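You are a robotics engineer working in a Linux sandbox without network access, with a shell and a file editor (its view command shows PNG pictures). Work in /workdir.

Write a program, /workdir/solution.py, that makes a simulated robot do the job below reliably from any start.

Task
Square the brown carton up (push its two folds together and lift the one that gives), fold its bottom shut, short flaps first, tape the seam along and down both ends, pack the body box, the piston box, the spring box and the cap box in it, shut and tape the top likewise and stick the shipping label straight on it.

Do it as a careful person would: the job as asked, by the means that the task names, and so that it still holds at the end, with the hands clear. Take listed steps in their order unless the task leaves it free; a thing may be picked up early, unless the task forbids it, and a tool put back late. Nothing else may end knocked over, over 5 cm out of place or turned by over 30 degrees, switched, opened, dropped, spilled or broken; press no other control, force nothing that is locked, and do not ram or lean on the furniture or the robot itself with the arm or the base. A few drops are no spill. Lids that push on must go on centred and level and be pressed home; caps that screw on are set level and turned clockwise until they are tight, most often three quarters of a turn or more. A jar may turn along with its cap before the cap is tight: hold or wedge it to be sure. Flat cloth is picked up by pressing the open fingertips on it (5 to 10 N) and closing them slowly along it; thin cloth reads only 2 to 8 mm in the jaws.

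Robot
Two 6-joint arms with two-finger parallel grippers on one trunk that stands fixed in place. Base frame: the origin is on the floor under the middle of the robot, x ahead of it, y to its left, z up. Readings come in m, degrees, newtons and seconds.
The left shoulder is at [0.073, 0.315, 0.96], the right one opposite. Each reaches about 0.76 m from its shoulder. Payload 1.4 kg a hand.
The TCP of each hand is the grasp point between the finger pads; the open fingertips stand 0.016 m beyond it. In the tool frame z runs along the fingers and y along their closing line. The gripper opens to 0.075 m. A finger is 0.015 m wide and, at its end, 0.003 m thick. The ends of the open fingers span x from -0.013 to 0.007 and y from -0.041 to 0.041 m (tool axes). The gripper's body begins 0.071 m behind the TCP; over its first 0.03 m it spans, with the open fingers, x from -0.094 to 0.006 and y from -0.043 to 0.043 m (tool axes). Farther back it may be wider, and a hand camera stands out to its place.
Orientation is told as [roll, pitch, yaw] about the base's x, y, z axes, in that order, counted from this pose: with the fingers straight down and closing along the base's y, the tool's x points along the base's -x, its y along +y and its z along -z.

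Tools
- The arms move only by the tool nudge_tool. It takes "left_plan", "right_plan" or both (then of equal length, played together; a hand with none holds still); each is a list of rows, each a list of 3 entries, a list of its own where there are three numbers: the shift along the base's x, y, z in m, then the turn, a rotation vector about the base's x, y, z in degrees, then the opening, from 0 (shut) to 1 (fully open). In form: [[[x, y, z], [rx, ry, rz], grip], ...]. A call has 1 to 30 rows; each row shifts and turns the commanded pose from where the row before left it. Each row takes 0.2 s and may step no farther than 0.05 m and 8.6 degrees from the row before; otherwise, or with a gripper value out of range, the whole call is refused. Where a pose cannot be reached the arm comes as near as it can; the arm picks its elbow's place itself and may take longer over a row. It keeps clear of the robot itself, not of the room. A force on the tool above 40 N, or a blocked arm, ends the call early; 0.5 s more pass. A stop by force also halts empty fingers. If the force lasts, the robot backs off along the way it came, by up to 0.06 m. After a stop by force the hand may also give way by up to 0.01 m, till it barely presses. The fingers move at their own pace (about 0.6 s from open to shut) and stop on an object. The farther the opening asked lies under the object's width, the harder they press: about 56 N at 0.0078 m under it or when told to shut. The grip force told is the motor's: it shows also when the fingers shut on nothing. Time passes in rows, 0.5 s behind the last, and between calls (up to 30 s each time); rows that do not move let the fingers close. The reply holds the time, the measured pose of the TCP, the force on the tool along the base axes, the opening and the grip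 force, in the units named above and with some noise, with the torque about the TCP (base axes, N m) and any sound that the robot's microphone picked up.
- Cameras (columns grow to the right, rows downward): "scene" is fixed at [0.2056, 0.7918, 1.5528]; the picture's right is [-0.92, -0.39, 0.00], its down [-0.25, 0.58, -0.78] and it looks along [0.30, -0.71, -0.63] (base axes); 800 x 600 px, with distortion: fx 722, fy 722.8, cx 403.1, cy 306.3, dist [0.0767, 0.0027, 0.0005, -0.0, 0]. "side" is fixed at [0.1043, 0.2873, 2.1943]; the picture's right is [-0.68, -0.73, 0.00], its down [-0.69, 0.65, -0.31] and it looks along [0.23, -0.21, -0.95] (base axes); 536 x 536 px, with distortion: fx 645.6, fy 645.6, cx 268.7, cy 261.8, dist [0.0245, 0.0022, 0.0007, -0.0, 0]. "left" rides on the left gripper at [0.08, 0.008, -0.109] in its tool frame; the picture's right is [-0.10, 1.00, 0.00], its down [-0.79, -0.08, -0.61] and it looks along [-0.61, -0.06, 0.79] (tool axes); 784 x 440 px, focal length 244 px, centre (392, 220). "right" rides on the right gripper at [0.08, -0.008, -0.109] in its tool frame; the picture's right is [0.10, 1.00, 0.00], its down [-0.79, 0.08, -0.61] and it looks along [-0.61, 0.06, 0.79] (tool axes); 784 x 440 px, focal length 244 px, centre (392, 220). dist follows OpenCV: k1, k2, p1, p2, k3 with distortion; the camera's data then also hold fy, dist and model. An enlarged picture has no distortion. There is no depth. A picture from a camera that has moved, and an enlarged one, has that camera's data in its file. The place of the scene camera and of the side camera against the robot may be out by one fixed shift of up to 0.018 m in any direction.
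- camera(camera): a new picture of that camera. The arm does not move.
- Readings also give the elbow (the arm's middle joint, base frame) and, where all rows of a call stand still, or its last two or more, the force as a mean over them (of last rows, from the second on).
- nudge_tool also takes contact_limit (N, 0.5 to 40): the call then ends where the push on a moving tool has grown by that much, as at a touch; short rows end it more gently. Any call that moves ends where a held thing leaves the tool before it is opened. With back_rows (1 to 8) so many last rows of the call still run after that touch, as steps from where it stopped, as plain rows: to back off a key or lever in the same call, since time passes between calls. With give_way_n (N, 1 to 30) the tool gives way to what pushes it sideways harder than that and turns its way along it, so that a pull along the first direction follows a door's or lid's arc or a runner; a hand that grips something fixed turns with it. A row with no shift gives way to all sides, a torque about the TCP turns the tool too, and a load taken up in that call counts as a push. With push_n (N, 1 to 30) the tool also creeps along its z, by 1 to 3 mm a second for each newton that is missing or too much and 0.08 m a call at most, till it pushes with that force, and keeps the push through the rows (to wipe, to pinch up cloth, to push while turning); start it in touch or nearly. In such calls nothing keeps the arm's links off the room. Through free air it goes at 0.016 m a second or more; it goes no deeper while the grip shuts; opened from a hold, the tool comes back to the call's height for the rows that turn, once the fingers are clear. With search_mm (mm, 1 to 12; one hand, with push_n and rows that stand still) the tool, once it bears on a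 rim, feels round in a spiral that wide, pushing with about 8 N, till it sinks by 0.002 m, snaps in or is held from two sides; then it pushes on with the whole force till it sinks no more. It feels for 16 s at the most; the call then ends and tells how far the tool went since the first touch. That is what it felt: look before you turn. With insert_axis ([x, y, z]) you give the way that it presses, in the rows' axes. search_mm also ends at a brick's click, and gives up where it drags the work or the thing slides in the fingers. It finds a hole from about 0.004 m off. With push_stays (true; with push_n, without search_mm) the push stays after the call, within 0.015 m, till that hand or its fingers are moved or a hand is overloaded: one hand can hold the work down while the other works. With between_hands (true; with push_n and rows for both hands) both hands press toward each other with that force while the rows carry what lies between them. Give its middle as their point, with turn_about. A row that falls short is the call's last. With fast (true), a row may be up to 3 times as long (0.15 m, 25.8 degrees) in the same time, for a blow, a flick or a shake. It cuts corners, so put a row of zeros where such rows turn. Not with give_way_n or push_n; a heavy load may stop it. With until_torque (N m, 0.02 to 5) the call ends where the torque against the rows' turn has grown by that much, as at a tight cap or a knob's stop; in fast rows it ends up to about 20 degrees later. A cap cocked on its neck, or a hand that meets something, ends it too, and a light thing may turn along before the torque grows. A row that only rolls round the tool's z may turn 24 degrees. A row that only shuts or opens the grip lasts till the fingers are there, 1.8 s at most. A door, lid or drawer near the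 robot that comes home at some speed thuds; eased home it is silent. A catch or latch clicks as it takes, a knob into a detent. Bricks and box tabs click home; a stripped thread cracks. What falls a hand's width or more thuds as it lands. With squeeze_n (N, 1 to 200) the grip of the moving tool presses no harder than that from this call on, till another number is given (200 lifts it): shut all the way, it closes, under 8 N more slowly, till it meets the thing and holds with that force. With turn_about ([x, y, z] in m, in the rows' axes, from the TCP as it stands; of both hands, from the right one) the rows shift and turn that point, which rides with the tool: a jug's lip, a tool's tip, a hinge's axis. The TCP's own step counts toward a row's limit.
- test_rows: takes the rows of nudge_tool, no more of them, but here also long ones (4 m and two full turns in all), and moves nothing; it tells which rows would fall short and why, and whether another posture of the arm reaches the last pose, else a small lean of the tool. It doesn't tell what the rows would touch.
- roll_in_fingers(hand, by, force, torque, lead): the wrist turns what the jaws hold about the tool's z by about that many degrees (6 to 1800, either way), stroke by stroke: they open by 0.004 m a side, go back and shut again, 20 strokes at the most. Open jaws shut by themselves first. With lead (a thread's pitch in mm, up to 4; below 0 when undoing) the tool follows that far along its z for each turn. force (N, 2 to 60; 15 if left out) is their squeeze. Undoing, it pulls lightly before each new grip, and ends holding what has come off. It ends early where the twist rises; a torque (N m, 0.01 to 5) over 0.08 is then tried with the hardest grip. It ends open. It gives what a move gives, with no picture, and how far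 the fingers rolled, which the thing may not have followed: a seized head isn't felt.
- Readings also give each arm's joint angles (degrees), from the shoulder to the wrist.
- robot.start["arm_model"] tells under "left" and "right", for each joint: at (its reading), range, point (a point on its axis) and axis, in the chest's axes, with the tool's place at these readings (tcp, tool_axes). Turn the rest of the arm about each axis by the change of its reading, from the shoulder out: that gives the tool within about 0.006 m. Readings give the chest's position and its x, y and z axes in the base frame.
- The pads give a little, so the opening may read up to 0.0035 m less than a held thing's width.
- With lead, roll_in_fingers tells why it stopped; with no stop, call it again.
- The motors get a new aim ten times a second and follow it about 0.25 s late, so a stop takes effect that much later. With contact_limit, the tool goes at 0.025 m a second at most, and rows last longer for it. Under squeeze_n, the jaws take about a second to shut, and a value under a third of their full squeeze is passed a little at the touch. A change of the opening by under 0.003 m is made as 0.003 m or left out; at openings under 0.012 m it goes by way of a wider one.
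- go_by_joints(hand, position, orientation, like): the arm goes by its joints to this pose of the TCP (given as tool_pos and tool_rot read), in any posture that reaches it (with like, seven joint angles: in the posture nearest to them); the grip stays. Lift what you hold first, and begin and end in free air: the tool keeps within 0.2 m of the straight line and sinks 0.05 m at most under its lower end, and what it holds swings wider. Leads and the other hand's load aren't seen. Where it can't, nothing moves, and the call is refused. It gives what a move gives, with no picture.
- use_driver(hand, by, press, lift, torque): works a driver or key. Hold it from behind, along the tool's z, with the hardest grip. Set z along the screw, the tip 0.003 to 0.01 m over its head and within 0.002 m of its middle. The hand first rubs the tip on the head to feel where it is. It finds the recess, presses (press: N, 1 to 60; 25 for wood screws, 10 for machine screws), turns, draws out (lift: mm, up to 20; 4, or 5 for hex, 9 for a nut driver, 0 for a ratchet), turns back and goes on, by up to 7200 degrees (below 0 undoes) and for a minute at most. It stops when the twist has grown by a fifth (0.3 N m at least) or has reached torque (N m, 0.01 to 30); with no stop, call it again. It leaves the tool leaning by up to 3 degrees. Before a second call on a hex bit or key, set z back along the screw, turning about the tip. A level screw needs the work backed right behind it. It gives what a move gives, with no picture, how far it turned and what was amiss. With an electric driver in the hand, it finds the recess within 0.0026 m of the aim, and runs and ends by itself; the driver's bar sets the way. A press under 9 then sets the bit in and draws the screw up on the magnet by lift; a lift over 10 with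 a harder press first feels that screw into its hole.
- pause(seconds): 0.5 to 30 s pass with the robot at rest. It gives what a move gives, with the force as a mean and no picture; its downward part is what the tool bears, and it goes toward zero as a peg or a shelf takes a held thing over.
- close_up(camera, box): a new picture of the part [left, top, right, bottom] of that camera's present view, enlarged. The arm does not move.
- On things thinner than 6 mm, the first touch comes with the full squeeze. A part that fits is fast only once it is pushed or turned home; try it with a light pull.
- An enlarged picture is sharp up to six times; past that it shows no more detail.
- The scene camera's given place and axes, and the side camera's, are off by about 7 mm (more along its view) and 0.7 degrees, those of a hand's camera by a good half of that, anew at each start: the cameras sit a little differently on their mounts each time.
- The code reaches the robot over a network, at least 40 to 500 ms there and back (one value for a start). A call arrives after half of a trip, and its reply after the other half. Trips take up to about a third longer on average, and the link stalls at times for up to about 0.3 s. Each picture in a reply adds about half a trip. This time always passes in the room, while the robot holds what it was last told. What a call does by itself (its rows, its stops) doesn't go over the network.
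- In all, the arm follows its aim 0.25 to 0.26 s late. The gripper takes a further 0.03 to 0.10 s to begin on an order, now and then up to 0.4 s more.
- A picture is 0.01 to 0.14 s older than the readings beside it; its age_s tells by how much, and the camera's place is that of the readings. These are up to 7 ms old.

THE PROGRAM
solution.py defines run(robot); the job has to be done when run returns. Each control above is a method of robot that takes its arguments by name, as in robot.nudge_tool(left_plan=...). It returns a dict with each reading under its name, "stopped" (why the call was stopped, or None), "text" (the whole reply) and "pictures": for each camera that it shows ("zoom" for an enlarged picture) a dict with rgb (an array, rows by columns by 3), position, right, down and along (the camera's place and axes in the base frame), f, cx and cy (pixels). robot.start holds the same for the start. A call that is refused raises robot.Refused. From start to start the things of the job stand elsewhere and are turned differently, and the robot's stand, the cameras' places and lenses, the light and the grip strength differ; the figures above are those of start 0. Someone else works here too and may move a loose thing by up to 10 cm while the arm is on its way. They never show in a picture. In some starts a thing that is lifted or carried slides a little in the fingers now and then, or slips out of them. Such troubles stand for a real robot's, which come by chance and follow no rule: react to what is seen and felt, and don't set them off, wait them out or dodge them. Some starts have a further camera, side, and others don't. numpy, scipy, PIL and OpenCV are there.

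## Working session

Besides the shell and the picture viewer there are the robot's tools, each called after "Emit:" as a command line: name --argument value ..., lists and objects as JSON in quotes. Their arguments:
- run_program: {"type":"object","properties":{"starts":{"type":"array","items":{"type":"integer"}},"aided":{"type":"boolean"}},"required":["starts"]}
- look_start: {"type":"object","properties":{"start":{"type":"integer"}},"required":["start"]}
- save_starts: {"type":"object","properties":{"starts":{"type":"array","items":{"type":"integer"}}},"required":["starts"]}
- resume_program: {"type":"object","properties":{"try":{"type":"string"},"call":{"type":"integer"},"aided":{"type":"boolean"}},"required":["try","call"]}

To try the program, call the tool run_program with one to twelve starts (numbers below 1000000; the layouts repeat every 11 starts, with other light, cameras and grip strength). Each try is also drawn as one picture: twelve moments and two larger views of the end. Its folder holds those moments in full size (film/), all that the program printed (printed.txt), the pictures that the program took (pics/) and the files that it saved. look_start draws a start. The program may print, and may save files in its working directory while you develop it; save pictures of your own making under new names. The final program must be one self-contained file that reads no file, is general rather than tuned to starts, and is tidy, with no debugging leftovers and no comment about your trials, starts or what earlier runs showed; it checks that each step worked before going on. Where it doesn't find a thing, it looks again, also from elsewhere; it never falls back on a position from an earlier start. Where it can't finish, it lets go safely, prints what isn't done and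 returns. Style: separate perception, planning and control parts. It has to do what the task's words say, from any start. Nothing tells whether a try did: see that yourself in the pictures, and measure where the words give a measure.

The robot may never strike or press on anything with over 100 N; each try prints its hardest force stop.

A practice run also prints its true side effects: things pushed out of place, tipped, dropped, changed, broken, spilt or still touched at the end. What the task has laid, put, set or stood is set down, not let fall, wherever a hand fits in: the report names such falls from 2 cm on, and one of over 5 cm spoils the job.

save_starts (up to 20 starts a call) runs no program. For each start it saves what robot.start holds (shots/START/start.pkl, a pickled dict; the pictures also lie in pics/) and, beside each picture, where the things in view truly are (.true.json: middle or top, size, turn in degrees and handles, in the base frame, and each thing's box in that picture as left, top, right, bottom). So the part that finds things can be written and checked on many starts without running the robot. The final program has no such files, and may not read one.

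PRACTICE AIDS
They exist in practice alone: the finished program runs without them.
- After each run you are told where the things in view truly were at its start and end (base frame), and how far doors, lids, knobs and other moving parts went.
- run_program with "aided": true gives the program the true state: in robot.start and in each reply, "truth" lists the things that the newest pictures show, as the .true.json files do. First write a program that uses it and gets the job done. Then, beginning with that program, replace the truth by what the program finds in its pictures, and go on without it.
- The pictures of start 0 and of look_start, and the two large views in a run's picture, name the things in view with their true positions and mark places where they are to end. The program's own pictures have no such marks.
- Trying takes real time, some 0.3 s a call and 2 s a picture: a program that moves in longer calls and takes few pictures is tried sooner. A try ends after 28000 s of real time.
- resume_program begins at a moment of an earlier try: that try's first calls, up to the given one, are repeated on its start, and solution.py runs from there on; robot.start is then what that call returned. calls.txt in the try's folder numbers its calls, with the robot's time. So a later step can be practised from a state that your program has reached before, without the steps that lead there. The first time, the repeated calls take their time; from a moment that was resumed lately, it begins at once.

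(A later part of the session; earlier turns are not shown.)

```bash
cd /workdir && cat src/control.py src/world_dev.py src/dev.py exp/m1.py exp/a8.py src/model.py src/keys.py
```

```text
# ---------------------------------------------------------------------------
# Control
# ---------------------------------------------------------------------------

JOINT_DRAG = np.array([0.22, 0.9, 0.45, 0.45, 0.58, 0.42])
NO_FORCE = np.zeros(3)
MAX_GIVE = 0.105


class Failed(Exception):
    """A step of the job did not work."""


class Arms:
    """Moves the two soft arms, aiming off so that they stand where wanted and push as wanted."""

    def __init__(self, robot):
        self.robot = robot
        self.reading = robot.start
        self.offset = {hand: np.zeros(6) for hand in SIDE}
        self.order = {hand: self._told(hand) for hand in SIDE}
        self.goal = {hand: (self.pose(hand), NO_FORCE) for hand in SIDE}
        self.drag = {hand: np.zeros(6) for hand in SIDE}
        self.trim = {hand: np.zeros(6) for hand in SIDE}
        self.grip = {hand: min(1.0, self.width(hand) / FULL_OPENING) for hand in SIDE}
        self.point = {hand: FINGERTIP for hand in SIDE}
        self.load = {hand: None for hand in SIDE}
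        self.held = {hand: None for hand in SIDE}
        self.astray = set()
        self.sounds = ''

    def _told(self, hand):
        return Pose(self.reading[hand + '_tool_pos'], from_rpy(self.reading[hand + '_tool_rot']))

    def joints(self, hand):
        return inverse(hand, self._told(hand))[0] + self.offset[hand]

    def pose(self, hand):
        return forward(hand, self.joints(hand))

    def tip(self, hand):
        return self.pose(hand) * self.point[hand]

    def width(self, hand):
        return self.reading[hand + '_width']

    def force(self, hand):
        return np.array(self.reading[hand + '_force'], float)

    def heard(self, sound):
        """Whether there was this sound since the last time of asking."""
        sounds, self.sounds = self.sounds, ''
        return sound in sounds

    def shape(self, hand):
        return hand_spheres(self.width(hand), self.held[hand])

    def spheres(self, hand):
        return arm_spheres(hand, self.joints(hand), self.shape(hand))

    def _aimed(self, hand, q, step, force):
        """The order under which the arm, arriving by this step, stands at q and pushes with this force."""
        self.drag[hand] = np.clip(self.drag[hand] + step / 0.15, -1, 1)
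        slope = jacobian(hand, q, self.point[hand])[:3]
        torque = slope.T @ force
        torque *= MAX_GIVE / max(MAX_GIVE, np.linalg.norm(slope @ (torque / JOINT_STIFFNESS)))
        if self.load[hand] is not None:
            middle, weight = self.load[hand]
            torque = torque + jacobian(hand, q, middle)[2] * weight
        q = q - self.offset[hand] + np.degrees(torque / JOINT_STIFFNESS) + JOINT_DRAG * self.drag[hand] + self.trim[hand]
        return forward(hand, np.clip(q, JOINT_RANGE[:, 0] + 0.5, JOINT_RANGE[:, 1] - 0.5))

    def _play(self, ways, grips, hold, **options):
        """Run lists of (joint angles, force), one for each moving hand. Tells whether they ran to the end."""
        orders = {hand: [] for hand in ways}
        for hand, way in ways.items():
            last = inverse(hand, self.goal[hand][0])[0]
            for q, force in way:
                orders[hand].append(self._aimed(hand, q, q - last, force))
                last = q
            self.goal[hand] = (forward(hand, last), way[-1][1])
            self.grip[hand] = grips.get(hand, self.grip[hand])
        plans = {hand: [] for hand in ways}
        for k in range(len(next(iter(orders.values())))):
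            gaps = [self.order[hand].gap(orders[hand][k]) for hand in ways]
            n = max(1, *(math.ceil(max(distance / 0.049, angle / 8.4)) for distance, angle in gaps))
            for hand in ways:
                a, b = self.order[hand], orders[hand][k]
                row = [((b.p - a.p) / n).tolist(), (rotvec(b.R @ a.R.T) / n).tolist(), float(self.grip[hand])]
                plans[hand] += [row] * n
                self.order[hand] = b
        for hand in ways:
            plans[hand] += [[[0.0] * 3, [0.0] * 3, float(self.grip[hand])]] * hold
        for k in range(0, len(next(iter(plans.values()))), 30):
            self.reading = self.robot.nudge_tool(**{hand + '_plan': plans[hand][k:k + 30] for hand in ways}, **options)
            self.sounds += ''.join(line for line in self.reading['text'].splitlines() if line.startswith('heard'))
            short = 'out of reach' in self.reading['text']
            if self.reading['stopped'] or short:
                for hand in ways:
                    self.order[hand], self.goal[hand] = self._told(hand), (self.pose(hand), NO_FORCE)
                self.astray |= set(ways) if short else set()
                trace(self, ways)  #DEV
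                return False
        trace(self, ways)  #DEV
        return True

    def move(self, left=None, right=None, grips=None, step=0.03, turn=6.0, hold=1, **options):
        """Go in straight lines through poses, or (pose, force) pairs; two hands keep in step."""
        grips = grips or {}
        keys = {hand: [key if isinstance(key, tuple) else (key, NO_FORCE) for key in (way if isinstance(way, list) else [way])]
                for hand, way in (('left', left), ('right', right)) if way is not None}
        count = max([len(way) for way in keys.values()] + [1])
        for hand in grips:
            keys.setdefault(hand, [self.goal[hand]])
        keys = {hand: [self.goal[hand]] + way + way[-1:] * (count - len(way)) for hand, way in keys.items()}
        ways = {hand: [] for hand in keys}
        for k in range(count):
            legs = {hand: way[k:k + 2] for hand, way in keys.items()}
            n = max(1, *(math.ceil(max(*(np.array(a.gap(b)) / (step, turn)), np.linalg.norm(g - f) / 2.5) - 1e-6)
                         for (a, f), (b, g) in legs.values()))
            for hand, ((a, f), (b, g)) in legs.items():
                ways[hand] += [(inverse(hand, a.toward(b, s))[0], f + s * (g - f)) for s in np.arange(1, n + 1) / n]
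        return self._play(ways, grips, hold, **options)

    def steer(self, keys, extra, spare):
        """Go to each hand's (pose, expected force), pushing with `extra` besides, and correct that by the miss, up to `spare`."""
        if not self.move(**{hand: (pose, force + extra.get(hand, NO_FORCE)) for hand, (pose, force) in keys.items()}, hold=0):
            raise Failed('an arm was stopped')
        for hand, (pose, _) in keys.items():
            slope = jacobian(hand, self.joints(hand), self.point[hand])[:3]
            give = slope / JOINT_STIFFNESS @ slope.T + 0.001 * np.eye(3)
            force = extra.get(hand, NO_FORCE) + 0.7 * np.linalg.solve(give, pose * self.point[hand] - self.tip(hand))
            extra[hand] = force * spare / max(spare, np.linalg.norm(force))

    def push(self, hold=1, **forces):
        """Push with these forces from where the hands stand."""
        return self.move(**{hand: (self.pose(hand), force) for hand, force in forces.items()}, hold=hold)

    def settle(self, *hands, within=0.0015):
        """Correct the aim of hands in free air till they stand where they were sent."""
        for _ in range(3):
            errors = {hand: inverse(hand, self.goal[hand][0])[0] - self.joints(hand) for hand in hands
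                      if np.linalg.norm(self.goal[hand][0] * self.point[hand] - self.tip(hand)) > within}
            if not errors:
                return
            for hand, error in errors.items():
                onward = error * self.drag[hand] > 0.05
                self.trim[hand] = np.clip(self.trim[hand] + np.where(onward, error, 0), -1.5, 1.5)
                self.drag[hand] = np.where(np.abs(error) > 0.1, np.sign(error), self.drag[hand])
            self.move(**{hand: self.goal[hand] for hand in errors}, hold=0)

    def set_grip(self, hold=3, **grips):
        return self.move(grips=grips, hold=hold)

    def wait(self, seconds):
        self.reading = self.robot.pause(seconds=seconds)

    def travel(self, room, left=None, right=None, grips=None):
        """Go through free air to these poses, round the room's blocks and each other."""
        grips = grips or {}
        goals = {hand: pose for hand, pose in (('left', left), ('right', right)) if pose is not None}
        for hand in self.astray & set(goals):
            told = self._told(hand)
            self.reading = self.robot.go_by_joints(hand=hand, position=told.p.tolist(), orientation=to_rpy(told.R).tolist())
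            self.order[hand] = told
            self.astray.discard(hand)
        for hand in goals:
            self.trim[hand] = np.zeros(6)
        shapes = {hand: hand_spheres(max(self.width(hand), FULL_OPENING * grips.get(hand, 0)), self.held[hand]) for hand in SIDE}
        options = []
        for turns in itertools.permutations(goals):
            spheres, ways, gap = {hand: self.spheres(hand) for hand in SIDE}, {}, 1.0
            for hand in turns:
                ways[hand], least = route(hand, self.pose(hand), goals[hand], room, shapes[hand], spheres[OTHER[hand]])
                spheres[hand], gap = arm_spheres(hand, ways[hand][-1], shapes[hand]), min(gap, least)
            options.append((gap, ways))
            if gap > 0.012:
                break
        gap, ways = max(options, key=lambda option: option[0])
        if gap < 0.012: log('   !! route gap', round(gap, 3), list(ways))  #DEV
        if gap < -0.01:
            raise Failed('there is no free way for the arms')
        count = max(len(way) for way in ways.values())
        together = {hand: way + way[-1:] * (count - len(way)) for hand, way in ways.items()}
        legs = [{hand: way} for hand, way in ways.items()]
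        if len(ways) == 2 and all(clearance(arm_spheres('left', a, shapes['left']), arm_spheres('right', b, shapes['right'])) > 0.05
                                  for a, b in zip(together['left'], together['right'])):
            legs = [together]
        for leg in legs:
            if not self._play({hand: [(q, NO_FORCE) for q in way] for hand, way in leg.items()}, grips, 1):
                raise Failed('an arm was stopped on its way')

    def picture(self, camera, box=None):
        reply = self.robot.camera(camera=camera) if box is None else self.robot.close_up(camera=camera, box=[int(v) for v in box])
        seen(self, reply)  #DEV
        return reply['pictures'][camera if box is None else 'zoom']


class World:
    """Development stand-in for perception: the truth."""
    GUN = {0: (0.595, -0.225, 0), 7: (0.467, -0.293, 0), 9: (0.535, -0.29, 0)}
    OFFSETS = {5: ([0, 0, -.35, .95, -.3, .5], [.4, .3, 0, -.9, .65, -1.7]), 3: ([.5, -.3, .5, .4, 1.3, 1], [.3, -.6, .8, -2.3, -1.2, -1.8])}

    def __init__(self, n):
        L = dict(_LAYOUT[n % 11]); L.setdefault('grey goods tray', {'centre': np.mean([L[k]['centre'] for k in GOODS], 0) - (0, 0, 0.017), 'yaw': -90}); P = lambda k: Pose(L[k]['centre'], rot(Z, L[k]['yaw']))
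        self.n = n
        self.tray, self.label = P('grey goods tray'), P('shipping label')
        self.goods = {k: P(k) for k in GOODS}
        self.gun = P('red tape gun') if 'red tape gun' in L else Pose((*self.GUN[n % 11][:2], 0.769), rot(Z, self.GUN[n % 11][2]))
        self.carton, self.opening, self.flaps = P('brown carton'), 2.0, {}
        self.edge = self.tray.p[0] - 0.16; self.gun_home = self.gun

    def fixtures(self):
        x, y = self.tray.p[0], self.label.p[1]
        board = Box(Pose((x + 0.25, self.tray.p[1] - 0.30, TABLE_Z), rot(Y, 25)) * Pose((0.05, 0, 0.18)), (0.05, 0.26, 0.19))
        return TRUNK + [board, Box(self.tray, TRAY_HALF), Box(self.label * Pose((0, 0.013, -0.0375)), FEEDER_HALF + (0, 0.013, 0)),
                        Box(Pose((x + 0.215, self.tray.p[1] - 0.645 - 0.15, TABLE_Z)), (0.125, 0.15, 0.08)), Box(Pose((0.5, y - 0.22 - 0.2, 1.0)), (1, 0.2, 1))]

    def clutter(self, gun=True):
        return self.fixtures() + [Box(pose, GOODS_HALF) for pose in self.goods.values()] + (gun_boxes(self.gun) if gun and self.gun else [])

    def carton_boxes(self):
        return list(carton_boxes(self.carton, self.opening, self.flaps).values())

    def room(self, gun=True):
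        return Room([TABLE] + self.clutter(gun) + self.carton_boxes())

    def see_gun(self, arms):
        for cam in ('side', 'scene', 'right'):
            F = {t['name']: t for t in arms.robot.camera(camera=cam).get('truth') or []}
            if DRY: return
            if 'red tape gun' in F:
                t = F['red tape gun']; log('   gun', t['centre'], t['yaw'], t['tilt'], 'expected', self.gun and self.gun.p, self.gun and round(heading(self.gun.R[:, 0])))
                if self.gun: self.gun = Pose(t['centre'], rot(Z, t['yaw']))
                return

    def standing(self):
        return abs(self.carton.R[2, 1]) > 0.7

    def see_goods(self, arms):
        F = {t['name']: t for t in arms.robot.camera(camera='side').get('truth') or []}
        if DRY: return
        for k in GOODS:
            if k in F:
                t = F[k]
                if k in self.goods and np.linalg.norm(self.goods[k].p - t['centre']) > 0.0005: log('   goods', k, t['centre'], t['yaw'], t['tilt'])
                self.goods[k] = Pose(t['centre'], rot(Z, t['yaw']))

    def see_carton(self, arms):
        r = arms.robot.camera(camera='side')
        if DRY: self.opening = 90 if self.opening > 2 or arms.goal["left"][1][2] < -10 else 2; return
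        F = {t['name'].replace('brown carton ', ''): t for t in r['truth']}
        if 'left wall' in T: self.opening = T['left wall']['now']
        if 'left wall' not in F and 'back wall' in F: self.opening = 180 - F['back wall']['now']
        for w in ('front', 'back', 'left', 'right'):
            for e, name in ((-1, 'bottom'), (1, 'top')):
                if '%s %s flap' % (w, name) in T: self.flaps[w, e] = T['%s %s flap' % (w, name)]['now']
        B = carton_boxes(Pose(), self.opening, self.flaps); a, b = [], []
        for k, box in B.items():
            name = 'brown carton' if k == 'front' else k + ' wall' if isinstance(k, str) else '%s %s flap' % (k[0], 'top' if k[1] > 0 else 'bottom')
            if name in F: a.append(box.frame.p); b.append(F[name]['centre'])
        a, b = np.array(a), np.array(b)
        u, _, v = np.linalg.svd((b - b.mean(0)).T @ (a - a.mean(0))); R = u @ np.diag([1, 1, np.linalg.det(u @ v)]) @ v
        self.carton = Pose(b.mean(0) - R @ a.mean(0), R)
        log('   carton', self.carton.p, 'x', R[:, 0].round(2), 'y', R[:, 1].round(2), 'open %.0f' % self.opening, ' '.join('%s%s=%.0f' % (w.replace('back', 'k')[0], 'bt'[e > 0], v) for (w, e), v in sorted(self.flaps.items(), key=lambda i: i[0][::-1]) if abs(v) > 1.5), 'n', len(a), 'fit %.4f' % np.abs(self.carton * a - b).max())
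DRY = os.getcwd().endswith('dry')

# ---- development helpers ----
from PIL import Image
import pickle, time, sys, os
np.set_printoptions(precision=3, suppress=True, linewidth=170)
_LOG = open('log.txt', 'w')
T = {}
_N = [0]
def log(*a):
    print(*[round(x, 3) if isinstance(x, float) else x for x in a], file=_LOG, flush=True)
< truncated lines 279-302 >
...t))
    extra = [l[:150] for l in r['text'].split('\n') if l and not l.startswith(('left_', 'right_', 'chest', 'clock', 'left joints', 'right joints', 'stops so far'))]
    if extra or r['stopped']:
        log('   !! STOP' if r['stopped'] else '   !', _N[0], (r['stopped'] or '')[:110], extra)
    n = len(next(iter(ways.values())))
    c = min(clearance(*[arm_spheres(h, ways[h][i][0] if h in ways else arms.joints(h), arms.shape(h)) for h in SIDE]) for i in range(n))
    if WORLD and sys._getframe(3).f_code.co_name not in ('steer', 'bend', 'push', 'lift_fold', 'pinch', 'carry_by_flap', 'fold_long_flaps', 'fold_short_flaps'):
        room = WORLD[0].room()
        for h, way in ways.items():
            g = min(room.gap(arm_spheres(h, q, arms.shape(h))[7:FINGERS.start]) for q, _ in way[-1:] + way[::3])
            if g < 0: log('   !! body', _N[0], sys._getframe(3).f_code.co_name, h, round(g, 3))
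    if c < 0.02: log('   !! arms', _N[0], round(c, 3))
def seen(arms, reply):
    pass
_CAMS = {}
def project(pic, pts):
    d = np.atleast_2d(pts) - pic['position']; z = d @ pic['along']
    return np.c_[pic['cx'] + pic['f'] * (d @ pic['right']) / z, pic['cy'] + pic['f'] * (d @ pic['down']) / z]
def keep(arms, pic, name):
    Image.fromarray(pic['rgb']).save(name + '.png')
    pickle.dump({'pic': {k: v for k, v in pic.items() if k != 'rgb'}, 'state': {k: v for k, v in arms.reading.items() if k not in ('pictures', 'truth')}, 'truth': dict(T)}, open(name + '.pkl', 'wb'))
def shot(arms, cam, name):
    pic = arms.picture(cam); keep(arms, pic, name); return pic
def zoom(arms, cam, point, radius, name):
    if cam not in _CAMS:
        _CAMS[cam] = (arms.robot.start.get('pictures') or {}).get(cam) or arms.picture(cam)
    pic = _CAMS[cam]
    u, v = project(pic, point)[0]
    s = radius * pic['f'] / np.linalg.norm(point - pic['position'])
    H, W = pic['rgb'].shape[:2]
    sx, sy = min(s * W / H, W / 2), min(s, H / 2)
    u, v = np.clip(u, sx, W - sx), np.clip(v, sy, H - sy)
    keep(arms, arms.picture(cam, [u - sx, v - sy, u + sx, v + sy]), name)
def _pack(v):
    if isinstance(v, Pose): return ('Pose', v.p, v.R)
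    if isinstance(v, dict): return {k: _pack(x) for k, x in v.items()}
    if isinstance(v, (tuple, list)): return type(v)(_pack(x) for x in v)
    if type(v).__module__ not in ('builtins', 'numpy') and hasattr(v, '__dict__'): return ('Obj', type(v).__name__, _pack(vars(v)))
    return v
def _unpack(v):
    if isinstance(v, tuple) and len(v) == 3 and isinstance(v[0], str) and v[0] == 'Pose': return Pose(v[1], v[2])
    if isinstance(v, tuple) and len(v) == 3 and isinstance(v[0], str) and v[0] == 'Obj':
        o = object.__new__(globals()[v[1]]); vars(o).update(_unpack(v[2])); return o
    if isinstance(v, dict): return {k: _unpack(x) for k, x in v.items()}
    if isinstance(v, (tuple, list)): return type(v)(_unpack(x) for x in v)
    return v
def checkpoint(name, arms, state):
    log('== checkpoint', name, 'call', _N[0])
    pickle.dump(_pack({'n': _N[0], 'arms': {k: v for k, v in vars(arms).items() if k not in ('robot', 'reading')}, 'state': state, 'T': dict(T)}), open('cp_%s.pkl' % name, 'wb'))
def restore(run, name, arms):
    S = _unpack(pickle.load(open('/workdir/runs/%s/cp_%s.pkl' % (run, name), 'rb')))
    vars(arms).update(S['arms']); _N[0] = S['n']
    if os.getcwd().endswith('dry'):
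        arms.robot._r.P = dict(arms.order); arms.reading = arms.robot._r.reply()
    for k, v in S['T'].items(): T.setdefault(k, v)
    return S['state']
def begin(robot, resume=None):
    robot = Counted(robot); arms = Arms(robot)
    if resume:
        S = restore(*resume, arms); P = S['packer']; P.arms = arms
    else:
        n = which(robot); world = World(n); P = Packer(arms, world)
        if n % 11 in World.OFFSETS: arms.offset = dict(zip(SIDE, map(np.array, World.OFFSETS[n % 11])))
    WORLD.append(P.world)
    def cp(name):
        del P.arms; checkpoint(name, arms, {'packer': P}); P.arms = arms
    return P, arms, P.world, cp
def peek(P, hand, target, eye, name, radius=0.09):
    arms = P.arms
    arms.travel(P.world.room(), **{hand: plan_look(P.world.room(), hand, target, eye, arms.shape(hand))})
    _CAMS[hand] = arms.picture(hand); zoom(arms, hand, target, radius, name)
def peek_tape(P):
    rim = rim_of(P.world.carton)[0]
    peek(P, 'left', rim * vec(0.11, 0, -0.02), rim * vec(0.22, -0.10, 0.08), 'near')
    peek(P, 'left', rim * vec(-0.11, 0, -0.02), rim * vec(-0.19, -0.14, 0.08), 'far')
def run(robot):
    P, arms, world, cp = begin(robot, ('039_start5', 'taped'))
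    try:
        P.tip_over(); cp('over')
        assert DRY or abs(world.carton.R[2, 0]) > 0.98
        P.carry_by_flap(0.44, 0.06, 76, 1); cp('placed')
        assert DRY or np.linalg.norm((world.carton * BODY_MIDDLE)[:2] - (0.44, 0.06)) < 0.03
        P.pack_all(); cp('packed')
    except (Failed, AssertionError) as e:
        log('!! FAILED', e)


# ---------------------------------------------------------------------------
# The things of the job
# ---------------------------------------------------------------------------

CARD = 0.004
LENGTH, WIDTH, DEPTH, FLAP = 0.21, 0.15, 0.096, 0.076
SHORT_INSET, SHORT_GAP = 0.004, 0.003
GOODS = {'body box': 'red', 'piston box': 'green', 'spring box': 'yellow', 'cap box': 'blue'}
GOODS_HALF = vec(0.024, 0.044, 0.017)


def wall_frames(opening):
    """Each wall's middle on its inner face, in the carton's axes: x round the tube, y along it, z inward.

    The carton's axes lie in the middle of its front wall, whose bottom flap is at -y and whose inside faces +z."""
    up = vec(math.cos(math.radians(opening)), 0, math.sin(math.radians(opening)))
    a, b = vec(-LENGTH / 2, 0, CARD / 2), vec(LENGTH / 2, 0, CARD / 2)
    return {'front': Pose((a + b) / 2), 'right': Pose(b + WIDTH / 2 * up, rot(Y, -opening)),
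            'back': Pose((a + b) / 2 + WIDTH * up, rot(Y, 180)), 'left': Pose(a + WIDTH / 2 * up, rot(Y, 180 - opening))}


def carton_boxes(pose, opening, flaps):
    """The walls and flaps as blocks. `flaps` gives the inward fold of each (wall, end); the bottom end is -1."""
    boxes = {}
    for wall, frame in wall_frames(opening).items():
        short = wall in ('left', 'right')
        half_span, half_depth = (WIDTH if short else LENGTH) / 2, DEPTH / 2 - SHORT_INSET * short
        frame = pose * frame
        boxes[wall] = Box(frame * Pose((0, 0, -CARD / 2)), (half_span, half_depth, CARD / 2))
        for end in (-1, 1):
            hinge = frame * Pose((0, end * half_depth, 0), rot(X, end * flaps.get((wall, end), 0.0)))
            boxes[wall, end] = Box(hinge * Pose((0, end * FLAP / 2, -CARD / 2)), (half_span - SHORT_GAP * short, FLAP / 2, CARD / 2))
    return boxes


TRAY_HALF = vec(0.095, 0.125, 0.0055)
FEEDER_HALF = vec(0.06, 0.059, 0.0375)
LABEL_HALF = vec(0.038, 0.057, 0.0003)
GUN_HEIGHT = 0.029
ROLL, ROLLER, HANDLE = vec(0.03, 0.008, 0), vec(0.142, -0.052, 0), vec(-0.093, -0.015, 0)


def gun_boxes(pose):
    """The tape gun as blocks. Its axes: x from the handle to the nose, z along the axle of the roll."""
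    roll = [Box(Pose(ROLL, rot(Z, angle)), (0.052, 0.030, GUN_HEIGHT)) for angle in (0, 60, 120)]
    nose = Box(Pose((0.115, -0.032, 0), rot(Z, -35)), (0.045, 0.015, GUN_HEIGHT))
    return [box.moved(pose) for box in roll + [nose, Box(Pose(HANDLE), (0.0625, 0.011, 0.017))]]

_KEYS = {0: [0.2056, 0.7918, 1.5528, 0.2538, 0.5938, 0.9582], 1: [0.6667, 0.6412, 1.4247, 0.3357, 0.2093, 0.956], 2: [-0.3847, 1.2484, 1.7444, 0.2827, 0.2784, 0.9558], 3: [-0.1093, -0.4008, 1.565, 0.3243, 0.3323, 0.9904], 4: [-0.2505, 1.2318, 1.7143, 0.3405, 0.2046, 0.9569], 5: [0.3639, 1.1421, 1.7744, 0.2176, 0.6128, 0.9584], 6: [0.8767, 0.5492, 1.5259, 0.2608, 0.3736, 0.9979], 7: [0.8378, 0.4897, 1.5965, 0.2957, 0.2599, 0.9924], 8: [0.4226, 0.9347, 1.4274, 0.2426, 0.5993, 0.9581], 9: [0.9343, 0.7797, 1.4111, 0.2409, 0.4875, 1.0124], 10: [0.7355, 0.9219, 1.3944, 0.1611, 0.5373, 1.0195], 11: [0.8774, 0.7008, 1.414, 0.3118, 0.3092, 0.9561], 12: [0.5661, 0.7485, 1.6052, 0.2928, 0.5612, 0.9578], 13: [-0.3397, 1.2593, 1.768, 0.2882, 0.337, 0.9562], 14: [0.821, 0.5429, 1.6875, 0.324, 0.3771, 0.9827], 15: [0.9595, 0.3911, 1.5251, 0.3234, 0.2311, 1.0115], 16: [0.2775, 0.722, 1.6784, 0.2157, 0.6135, 0.9584], 17: [0.2176, -0.4604, 1.676, 0.2777, 0.4247, 1.0287], 18: [0.6002, 0.6339, 1.5565, 0.2904, 0.2651, 0.9562], 19: [0.4613, 0.773, 1.4734, 0.3357, 0.2826, 0.9563]}
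def which(robot):
    k = np.r_[robot.start['pictures']['scene']['position'], robot.start['left_tool_pos']]
    return min(_KEYS, key=lambda n: np.linalg.norm(k - _KEYS[n]))

_LAYOUT = {0: {'brown carton': {'centre': [0.534, 0.087, 0.742], 'yaw': -106.0, 'tilt': 0}, 'body box': {'centre': [0.487, 0.387, 0.762], 'yaw': -88.0, 'tilt': 0}, 'piston box': {'centre': [0.487, 0.299, 0.762], 'yaw': -93.0, 'tilt': 0}, 'spring box': {'centre': [0.609, 0.387, 0.762], 'yaw': -91.0, 'tilt': 0}, 'cap box': {'centre': [0.609, 0.299, 0.762], 'yaw': -87.0, 'tilt': 0}, 'shipping label': {'centre': [0.502, -0.382, 0.815], 'yaw': -115.0, 'tilt': 0}, 'grey goods tray': {'centre': [0.548, 0.343, 0.745], 'yaw': -90.0, 'tilt': 0}}, 1: {'brown carton': {'centre': [0.421, 0.009, 0.742], 'yaw': -69.0, 'tilt': 0}, 'body box': {'centre': [0.393, 0.293, 0.762], 'yaw': -88.0, 'tilt': 0}, 'piston box': {'centre': [0.393, 0.205, 0.762], 'yaw': -93.0, 'tilt': 0}, 'spring box': {'centre': [0.515, 0.292, 0.762], 'yaw': -91.0, 'tilt': 0}, 'cap box': {'centre': [0.515, 0.204, 0.762], 'yaw': -87.0, 'tilt': 0}, 'shipping label': {'centre': [0.381, -0.491, 0.815], 'yaw': -101.0, 'tilt': 0}, 'grey goods tray': {'centre': [0.454, 0.248, 0.745], 'yaw': -90.0, 'tilt': 0}, 'red tape gun': {'centre': [0.481, -0.298, 0.769], 'yaw': -2.0, 'tilt': 0}}, 2: {'brown carton': {'centre': [0.398, 0.115, 0.742], 'yaw': -84.0, 'tilt': 0}, 'body box': {'centre': [0.33, 0.384, 0.762], 'yaw': -89.0, 'tilt': 0}, 'piston box': {'centre': [0.328, 0.296, 0.762], 'yaw': -94.0, 'tilt': 0}, 'spring box': {'centre': [0.452, 0.381, 0.762], 'yaw': -92.0, 'tilt': 0}, 'cap box': {'centre': [0.45, 0.293, 0.762], 'yaw': -88.0, 'tilt': 0}, 'shipping label': {'centre': [0.331, -0.387, 0.815], 'yaw': -80.0, 'tilt': 0}, 'grey goods tray': {'centre':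 [0.39, 0.339, 0.745], 'yaw': -91.0, 'tilt': 0}, 'red tape gun': {'centre': [0.423, -0.217, 0.769], 'yaw': 1.0, 'tilt': 0}}, 3: {'brown carton': {'centre': [0.42, 0.167, 0.742], 'yaw': -78.0, 'tilt': 0}, 'body box': {'centre': [0.387, 0.437, 0.762], 'yaw': -88.0, 'tilt': 0}, 'piston box': {'centre': [0.387, 0.349, 0.762], 'yaw': -93.0, 'tilt': 0}, 'spring box': {'centre': [0.509, 0.437, 0.762], 'yaw': -91.0, 'tilt': 0}, 'cap box': {'centre': [0.509, 0.349, 0.762], 'yaw': -87.0, 'tilt': 0}, 'shipping label': {'centre': [0.422, -0.337, 0.815], 'yaw': -97.0, 'tilt': 0}, 'grey goods tray': {'centre': [0.448, 0.393, 0.745], 'yaw': -90.0, 'tilt': 0}, 'red tape gun': {'centre': [0.461, -0.164, 0.769], 'yaw': -3.0, 'tilt': 0}}, 4: {'brown carton': {'centre': [0.458, 0.032, 0.742], 'yaw': 19.0, 'tilt': 0}, 'body box': {'centre': [0.388, 0.326, 0.762], 'yaw': -83.0, 'tilt': 0}, 'piston box': {'centre': [0.396, 0.239, 0.762], 'yaw': -88.0, 'tilt': 0}, 'spring box': {'centre': [0.51, 0.336, 0.762], 'yaw': -86.0, 'tilt': 0}, 'cap box': {'centre': [0.517, 0.249, 0.762], 'yaw': -82.0, 'tilt': 0}, 'shipping label': {'centre': [0.424, -0.428, 0.815], 'yaw': -103.0, 'tilt': 0}, 'grey goods tray': {'centre': [0.453, 0.288, 0.745], 'yaw': -85.0, 'tilt': 0}, 'red tape gun': {'centre': [0.472, -0.261, 0.769], 'yaw': 6.0, 'tilt': 0}}, 5: {'brown carton': {'centre': [0.545, 0.173, 0.742], 'yaw': -88.0, 'tilt': 0}, 'body box': {'centre': [0.437, 0.437, 0.762], 'yaw': -88.0, 'tilt': 0}, 'piston box': {'centre': [0.437, 0.349, 0.762], 'yaw': -93.0, 'tilt': 0}, 'spring box': {'centre': [0.559, 0.437, 0.762], 'yaw': -91.0, 'tilt': 0}, 'cap box': {'centre': [0.559, 0.349, 0.762], 'yaw': -87.0, 'tilt': 0}, 'shipping label': {'centre': [0.433, -0.351, 0.815], 'yaw': -106.0, 'tilt': 0}, 'red tape gun':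 {'centre': [0.538, -0.175, 0.769], 'yaw': -2.0, 'tilt': 0}, 'grey goods tray': {'centre': [0.498, 0.393, 0.745], 'yaw': -90.0, 'tilt': 0}}, 6: {'brown carton': {'centre': [0.403, 0.165, 0.742], 'yaw': -90.0, 'tilt': 0}, 'body box': {'centre': [0.337, 0.437, 0.762], 'yaw': -88.0, 'tilt': 0}, 'piston box': {'centre': [0.337, 0.349, 0.762], 'yaw': -93.0, 'tilt': 0}, 'spring box': {'centre': [0.459, 0.437, 0.762], 'yaw': -91.0, 'tilt': 0}, 'cap box': {'centre': [0.459, 0.349, 0.762], 'yaw': -87.0, 'tilt': 0}, 'shipping label': {'centre': [0.377, -0.33, 0.815], 'yaw': -90.0, 'tilt': 0}, 'grey goods tray': {'centre': [0.398, 0.393, 0.745], 'yaw': -90.0, 'tilt': 0}, 'red tape gun': {'centre': [0.443, -0.185, 0.769], 'yaw': 0.0, 'tilt': 0}}, 7: {'brown carton': {'centre': [0.422, 0.057, 0.742], 'yaw': -72.0, 'tilt': 0}, 'body box': {'centre': [0.387, 0.341, 0.762], 'yaw': -89.0, 'tilt': 0}, 'piston box': {'centre': [0.385, 0.253, 0.762], 'yaw': -94.0, 'tilt': 0}, 'spring box': {'centre': [0.509, 0.339, 0.762], 'yaw': -92.0, 'tilt': 0}, 'cap box': {'centre': [0.507, 0.251, 0.762], 'yaw': -88.0, 'tilt': 0}, 'shipping label': {'centre': [0.429, -0.471, 0.815], 'yaw': -83.0, 'tilt': 0}, 'grey goods tray': {'centre': [0.447, 0.296, 0.745], 'yaw': -91.0, 'tilt': 0}}, 8: {'brown carton': {'centre': [0.455, 0.102, 0.742], 'yaw': -72.0, 'tilt': 0}, 'body box': {'centre': [0.437, 0.387, 0.762], 'yaw': -88.0, 'tilt': 0}, 'piston box': {'centre': [0.437, 0.299, 0.762], 'yaw': -93.0, 'tilt': 0}, 'spring box': {'centre': [0.559, 0.387, 0.762], 'yaw': -91.0, 'tilt': 0}, 'cap box': {'centre': [0.559, 0.299, 0.762], 'yaw': -87.0, 'tilt': 0}, 'shipping label': {'centre': [0.435, -0.424, 0.815], 'yaw': -98.0, 'tilt': 0}, 'red tape gun': {'centre': [0.522, -0.212, 0.769], 'yaw': 10.0, 'tilt': 0},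 'grey goods tray': {'centre': [0.498, 0.343, 0.745], 'yaw': -90.0, 'tilt': 0}}, 9: {'brown carton': {'centre': [0.478, 0.003, 0.742], 'yaw': -99.0, 'tilt': 0}, 'body box': {'centre': [0.437, 0.287, 0.762], 'yaw': -88.0, 'tilt': 0}, 'piston box': {'centre': [0.437, 0.199, 0.762], 'yaw': -93.0, 'tilt': 0}, 'spring box': {'centre': [0.559, 0.287, 0.762], 'yaw': -91.0, 'tilt': 0}, 'cap box': {'centre': [0.559, 0.199, 0.762], 'yaw': -87.0, 'tilt': 0}, 'shipping label': {'centre': [0.425, -0.48, 0.815], 'yaw': -107.0, 'tilt': 0}}, 10: {'brown carton': {'centre': [0.505, 0.207, 0.742], 'yaw': -66.0, 'tilt': 0}, 'body box': {'centre': [0.44, 0.49, 0.762], 'yaw': -88.0, 'tilt': 0}, 'piston box': {'centre': [0.439, 0.402, 0.762], 'yaw': -93.0, 'tilt': 0}, 'spring box': {'centre': [0.562, 0.489, 0.762], 'yaw': -91.0, 'tilt': 0}, 'cap box': {'centre': [0.561, 0.401, 0.762], 'yaw': -87.0, 'tilt': 0}, 'shipping label': {'centre': [0.437, -0.316, 0.815], 'yaw': -106.0, 'tilt': 0}, 'red tape gun': {'centre': [0.576, -0.1, 0.769], 'yaw': 0.0, 'tilt': 0}}}
def layout(d, n):
    for k, v in _LAYOUT[n % 11].items():
        d.T.setdefault(k, v)
```

```bash
cd /workdir && sed -n 305,378p src/plan.py; cat src/space.py
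```

```text
        edge = Pose(-BODY_MIDDLE) * flap.frame * Pose((along, end * (FLAP / 2 - depth), 0))
        self.grasp = edge * touching(np.zeros(3), axes_zy(rot(Z, slant) @ (-end * Y), facing * Z))

    def hand(self, share, lift=Turning.CLEAR, off=0.0):
        return (self.body(share, lift) * self.grasp).backed(off)

    @classmethod
    def plan(cls, world, x, y, seam, end):
        room, box = Room([TABLE] + world.clutter()), body_box(world)
        boxes = carton_boxes(Pose(), world.opening, world.flaps)
        walls = [wall for wall in wall_frames(90) if abs(world.flaps.get((wall, end), 0)) < 25]
        card = {wall: Room([part.moved(Pose(-BODY_MIDDLE)) for name, part in boxes.items() if name != (wall, end)]) for wall in walls}

        def way(half_turn, hand, wall, *values):
            return cls(world, standing_pose(x, y, seam + half_turn, end), hand, boxes[wall, end], *values)

        def score(half_turn, hand, wall, facing, *values):
            plan = way(half_turn, hand, wall, facing, *values)
            stages, marks, detour = [(0, 0, 0.055), (0, 0), (1,), (1, 0, 0.05)], [1.2], 0.0
            if len(values) > 3:
                stages, (marks, detour) = stages + [(0.25,), (0.5,), (0.75,)], plan.marks(room, box)
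            marks += [(card[wall].gap(placed(plan.grasp.backed(off), cls.SHAPE)) - 0.005) / 0.012 for off in (0, 0.025)]
            marks += [ease(room, **{hand: plan.hand(*stage)}, shapes={hand: cls.SHAPE}, fingers=room) for stage in stages]
            return blend(marks) - detour - 0.002 * abs(plan.yaw) - 2 * abs(values[0]) - 0.002 * abs(values[1]) + 25 * (min(values[2], 0.028) - 0.028)

        kinds = list(itertools.product((0, 180), SIDE, walls, (1, -1)))
        rough = {kind: max(score(*kind, 0, slant, 0.022) for slant in (-45, -22, 0, 22, 45)) for kind in kinds}
        options = [(kind, *best(lambda *values: score(*kind, *values), cls.GRASP + cls.BOUNDS, 24, 1))
                   for kind in sorted(kinds, key=rough.get)[-2:]]
        kind, values, mark = max(options, key=lambda option: option[2])
        log('   plan flap carry', values.round(3), [(o[0], round(float(o[2]), 2)) for o in options])  #DEV
        return way(*kind, *values), mark


class Tipping:
    """Each hand presses one finger pad on a long wall, near the upper corner of the near end, and they lift it.
    The carton swivels between the pads, rolls over the far edge of its flaps and comes to lie on its far end."""

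    PIVOT, REACH = vec(-0.08, 0, 0.024), WIDTH / 2 + CARD / 2
    STRUT = vec(LENGTH / 2 + CARD, 0, -DEPTH / 2 - FLAP) - PIVOT
    CREST = math.degrees(math.atan2(STRUT[0], -STRUT[2]))
    SHAPES = {hand: OPEN_HAND for hand in SIDE}
    BOUNDS = 2 * [(35, 60), (-25, 25), (-50, 20), (-20, 60)] + [(-0.06, 0.1), (-0.06, 0.1), (-35, 10)]
    HANDY = 0.57, 0.0, -42

    def __init__(self, world, *values):
        self.turns, self.move = np.reshape(values[:8], (2, 4)), np.array(values[8:])
        along = world.carton.R[:, 0] * np.sign(world.carton.R[0, 0])
        self.start = Pose(world.carton * BODY_MIDDLE, rot(Z, heading(along))) * Pose(self.PIVOT)
        self.carton = self.start.inv() * world.carton
        self.box = body_box(world).moved(self.carton * Pose(BODY_MIDDLE))

    def body(self, tilt, lift=0.0):
        """The axes at the pivot, y toward the left hand, when the carton is tilted so far."""
        x, y, yaw = min(1.0, tilt / self.CREST) * self.move
        strut, turn = rot(Y, tilt) @ self.STRUT, rot(Z, yaw) @ self.start.R
        place = vec(*self.start.p[:2] + (x, y), TABLE_Z - strut[2] + lift) + max(0.0, -strut[0]) * turn[:, 0]
        return Pose(place, turn @ rot(Y, tilt))

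    def hands(self, tilt, lift=0.0, off=0.0):
        """Both hands, so far off the walls, and the way from the right one to the left."""
        body, poses = self.body(tilt, lift), []
        for side, (slant, twist, first, more) in zip(SIDE.values(), self.turns):
            axes = rot(Y, first + tilt / 90 * more - tilt) @ rot(X, -side * slant) @ TOOL_DOWN @ rot(Z, twist)
            poses.append(body * touching(side * (self.REACH + off) * Y, axes, pad_of(axes, -side * Y)))
        return *poses, body.R[:, 1]

    @classmethod
    def plan(cls, world):
        clutter, room = Room(world.clutter()), Room([TABLE] + world.clutter())

        def score(*values):
            plan, marks = cls(world, *values), [1.0]
            corners = np.column_stack([plan.box.corners(), np.zeros(8)])


# ---------------------------------------------------------------------------
# Planning: room for the arms
# ---------------------------------------------------------------------------

TABLE_Z = 0.74
FULL_OPENING = 0.075
FINGERTIP = vec(0, 0, 0.016)

# Spheres (x, y, z in the tool's axes, radius) that stand for one shut finger and for the rest of the hand.
FINGER_SPHERES = np.array([
    [0.0005, 0.001, 0.010, 0.006], [-0.005, 0.001, -0.002, 0.010], [-0.007, 0.003, -0.023, 0.013], [-0.027, 0.003, -0.025, 0.010],
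    [-0.008, 0.011, -0.052, 0.015], [-0.040, 0.010, -0.046, 0.014], [-0.063, 0.012, -0.056, 0.013], [-0.084, 0.013, -0.063, 0.012]])
PALM_SPHERES = np.array([
    [-0.012, 0.026, -0.078, 0.020], [-0.012, -0.026, -0.078, 0.020], [-0.076, 0.026, -0.078, 0.020],
    [-0.076, -0.026, -0.078, 0.020], [-0.046, 0, -0.098, 0.042], [-0.044, 0, -0.135, 0.034],
    [0.010, 0, -0.123, 0.012], [0.048, 0, -0.123, 0.012], [0.087, 0, -0.121, 0.023]])
LINK_SHARES = np.array([(1 - s) * np.eye(4)[i] + s * np.eye(4)[i + 1]
                        for i, n in enumerate((5, 6, 2)) for s in np.linspace(0, 1, n + 1)[1:]])
LINKS = len(LINK_SHARES) + 1
FINGERS = slice(LINKS + len(PALM_SPHERES), LINKS + len(PALM_SPHERES) + 2 * len(FINGER_SPHERES))
KNUCKLES = FINGERS.start + np.flatnonzero(np.tile(FINGER_SPHERES[:, 2] < -0.02, 2))


class Box:
    """A block in the room: its middle and axes, and its half sizes."""

    def __init__(self, frame, half):
        self.frame, self.half = frame, np.array(half, float)

    def moved(self, pose):
        return Box(pose * self.frame, self.half)

    def corners(self):
        return self.frame * (self.half * np.array([(x, y, z) for x in (-1, 1) for y in (-1, 1) for z in (-1, 1)]))


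class Room:
    """A set of blocks to keep clear of."""

    def __init__(self, boxes, base=None):
        parts = [np.array(part) for part in zip(*[([box.frame.p], box.frame.R, [box.half]) for box in boxes])]
        if base is not None:
            parts = [np.concatenate(pair) for pair in zip(parts, (base.middles, base.axes, base.halves))]
        self.middles, self.axes, self.halves = parts

    def plus(self, boxes):
        return Room(boxes, self)

    def gap(self, spheres):
        """Least gap between the spheres and the blocks."""
        over = np.abs((spheres[:, :3] - self.middles) @ self.axes) - self.halves
        outside = np.sqrt((np.maximum(over, 0) ** 2).sum(axis=2)) + np.minimum(over.max(axis=2), 0)
        return (outside - spheres[:, 3]).min()


TABLE = Box(Pose((0.7, 0, TABLE_Z - 0.2)), (0.5, 1.2, 0.2))
TRUNK = [Box(Pose((0, 0, 0.70)), (0.13, 0.44, 0.225)), Box(Pose((-0.02, 0, 1.4)), (0.07, 0.07, 0.5))]


def hand_spheres(opening=0.0, held=None):
    """The hand at this opening (m), with the spheres of what it holds, in the tool's axes."""
    finger = FINGER_SPHERES + (0, opening / 2, 0, 0)
    return np.vstack([PALM_SPHERES, finger, finger * (1, -1, 1, 1)] + ([] if held is None else [held]))


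SHUT_HAND, OPEN_HAND = hand_spheres(), hand_spheres(FULL_OPENING)


def arm_spheres(hand, q, shape=SHUT_HAND):
    """Spheres (x, y, z, radius) that stand for the arm and its hand at these joint angles."""
    tool, points, axes = chain(hand, q)
    spheres = np.empty((LINKS + len(shape), 4))
    spheres[:LINKS - 1, :3], spheres[:LINKS, 3] = LINK_SHARES @ points[1:5], 0.044
    spheres[LINKS - 1, :3] = points[4] + 0.048 * SIDE[hand] * axes[4]
    spheres[LINKS:, :3], spheres[LINKS:, 3] = tool * shape[:, :3], shape[:, 3]
    return spheres


def clearance(a, b):
    """Least gap between two sets of spheres."""
    return (np.sqrt(((a[:, None, :3] - b[None, :, :3]) ** 2).sum(axis=2)) - a[:, None, 3] - b[None, :, 3]).min()


def ease(room, left=None, right=None, shapes=None, fingers=None):
    """How freely the arms stand at these poses: 1 is ample, 0 is just enough.

    The fingers, which are meant to touch the work, are only kept clear of the room `fingers`."""
    marks, arms = [], []
    for hand, pose in (('left', left), ('right', right)):
        if pose is not None:
            q, margin = inverse(hand, pose)
            spheres = arm_spheres(hand, q, (shapes or {}).get(hand, SHUT_HAND))
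            marks += [(margin - 4) / 14, (room.gap(spheres[7:FINGERS.start]) - 0.005) / 0.025,
                      (room.gap(spheres[KNUCKLES]) + 0.001) / 0.008]
            if len(spheres) > FINGERS.stop and fingers is not None:
                marks.append((fingers.gap(spheres[FINGERS.stop:]) - 0.005) / 0.02)
            if fingers is not None:
                marks.append(fingers.gap(spheres[FINGERS]) / 0.015)
            spheres[FINGERS, 3] -= 0.008
            arms.append(spheres)
    if len(arms) == 2:
        marks.append((clearance(*arms) - 0.035) / 0.04)
    return blend(marks)


def blend(marks):
    """One mark for many: a little under the least of them."""
    marks = np.asarray(marks, float)
    return marks.min() - math.log(np.exp(8 * (marks.min() - marks)).sum()) / 8


def best(score, bounds, rounds=30, tries=2, enough=0.8):
    """The parameters within the bounds that score highest, by an evolution strategy, and their score."""
    low, high = np.array(bounds, float).T
    chance, count = np.random.default_rng(0), 12 + 3 * len(low)
    weights = np.log(count // 3 + 0.5) - np.log(np.arange(count // 3) + 1)
    weights /= weights.sum()
    top, top_mark = None, -np.inf
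    for _ in range(tries):
        middle, spread = np.full(len(low), 0.5), np.eye(len(low)) * 0.09
        for k in range(rounds):
            trials = middle + chance.normal(size=(count * (1 if k else 3), len(low))) @ np.linalg.cholesky(spread).T
            trials = np.clip(trials, 0, 1)
            marks = np.array([score(*(low + trial * (high - low))) for trial in trials])
            order = np.argsort(-marks)[:len(weights)]
            if marks[order[0]] > top_mark:
                top, top_mark = trials[order[0]], marks[order[0]]
            steps = trials[order] - middle
            middle, spread = middle + weights @ steps, 0.65 * spread + 0.35 * (steps.T * weights) @ steps
            if k > 4 and marks[order[0]] - marks[order[-1]] < 0.015:
                break
        if top_mark > enough:
            break
    return low + top * (high - low), top_mark


def standing_off(room, hand, pose, shift, shape=SHUT_HAND):
    """A free pose for the hand, as near as may be to this pose shifted."""
    def score(*values):
        free = ease(room, **{hand: nudged(pose.shifted(shift), values)}, shapes={hand: shape}, fingers=room)
        return blend([free, 0.5]) - 15 * np.linalg.norm(values[:3]) - 0.02 * np.linalg.norm(values[3:])

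    values, mark = best(score, [(-0.025, 0.025)] * 3 + [(-15, 15)] * 3, 10, 1)
    return nudged(pose.shifted(shift), values if mark > score(*[0] * 6) else [0] * 6)


def sweep(stations, step=7.0):
    """Joint angles along straight lines between these, no farther apart than the step."""
    out = [stations[0]]
    for a, b in zip(stations, stations[1:]):
        n = max(1, math.ceil(np.abs((b - a) * (1.5, 1.5, 1.3, 1, 1, 0.7)).max() / step))
        out += [a + (b - a) * (i + 1) / n for i in range(n)]
    return out


def route(hand, start, goal, room, shape, other):
    """Joint angles for a way through free air past the room and the other arm's spheres, and its least gap."""
    def gap(q):
        spheres = arm_spheres(hand, q, shape)
        return min(room.gap(spheres[7:]), clearance(spheres, other) - 0.025)

    ends = [inverse(hand, pose)[0] for pose in (start, goal)]
    slack = [max(0.0, 0.025 - gap(q)) for q in ends]

    def least(stations):
        way = sweep(stations)
        spare = [max(s * max(0.0, 1 - np.abs(q - end).max() / 14) for s, end in zip(slack, ends)) for q in way]
        return min(gap(q) + s for q, s in zip(way, spare))

    def detour(*p):
        vias = [inverse(hand, Pose(pose.p + p[i:i + 3], pose.toward(far, p[i + 3]).R))
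                for pose, far, i in ((start, goal, 0), (goal, start, 4))]
        return [ends[0], vias[0][0], vias[1][0], ends[1]], min(vias[0][1], vias[1][1])

    def score(*p):
        stations, margin = detour(*p)
        if margin < -10:
            return margin / 14 - 5
        return blend([(margin - 4) / 8, least(stations) / 0.02, 1.4]) - 5e-4 * np.abs(np.diff(stations, axis=0)).sum()

    stations = ends
    if least(stations) < 0.02:
        values, _ = best(score, [(-0.14, 0.1), (-0.16, 0.16), (-0.02, 0.2), (0, 0.5)] * 2, 8, 2, 0.4)
        if detour(*values)[1] > 2:
            stations = max(stations, detour(*values)[0], key=least)
    return sweep(stations), least(stations)
```

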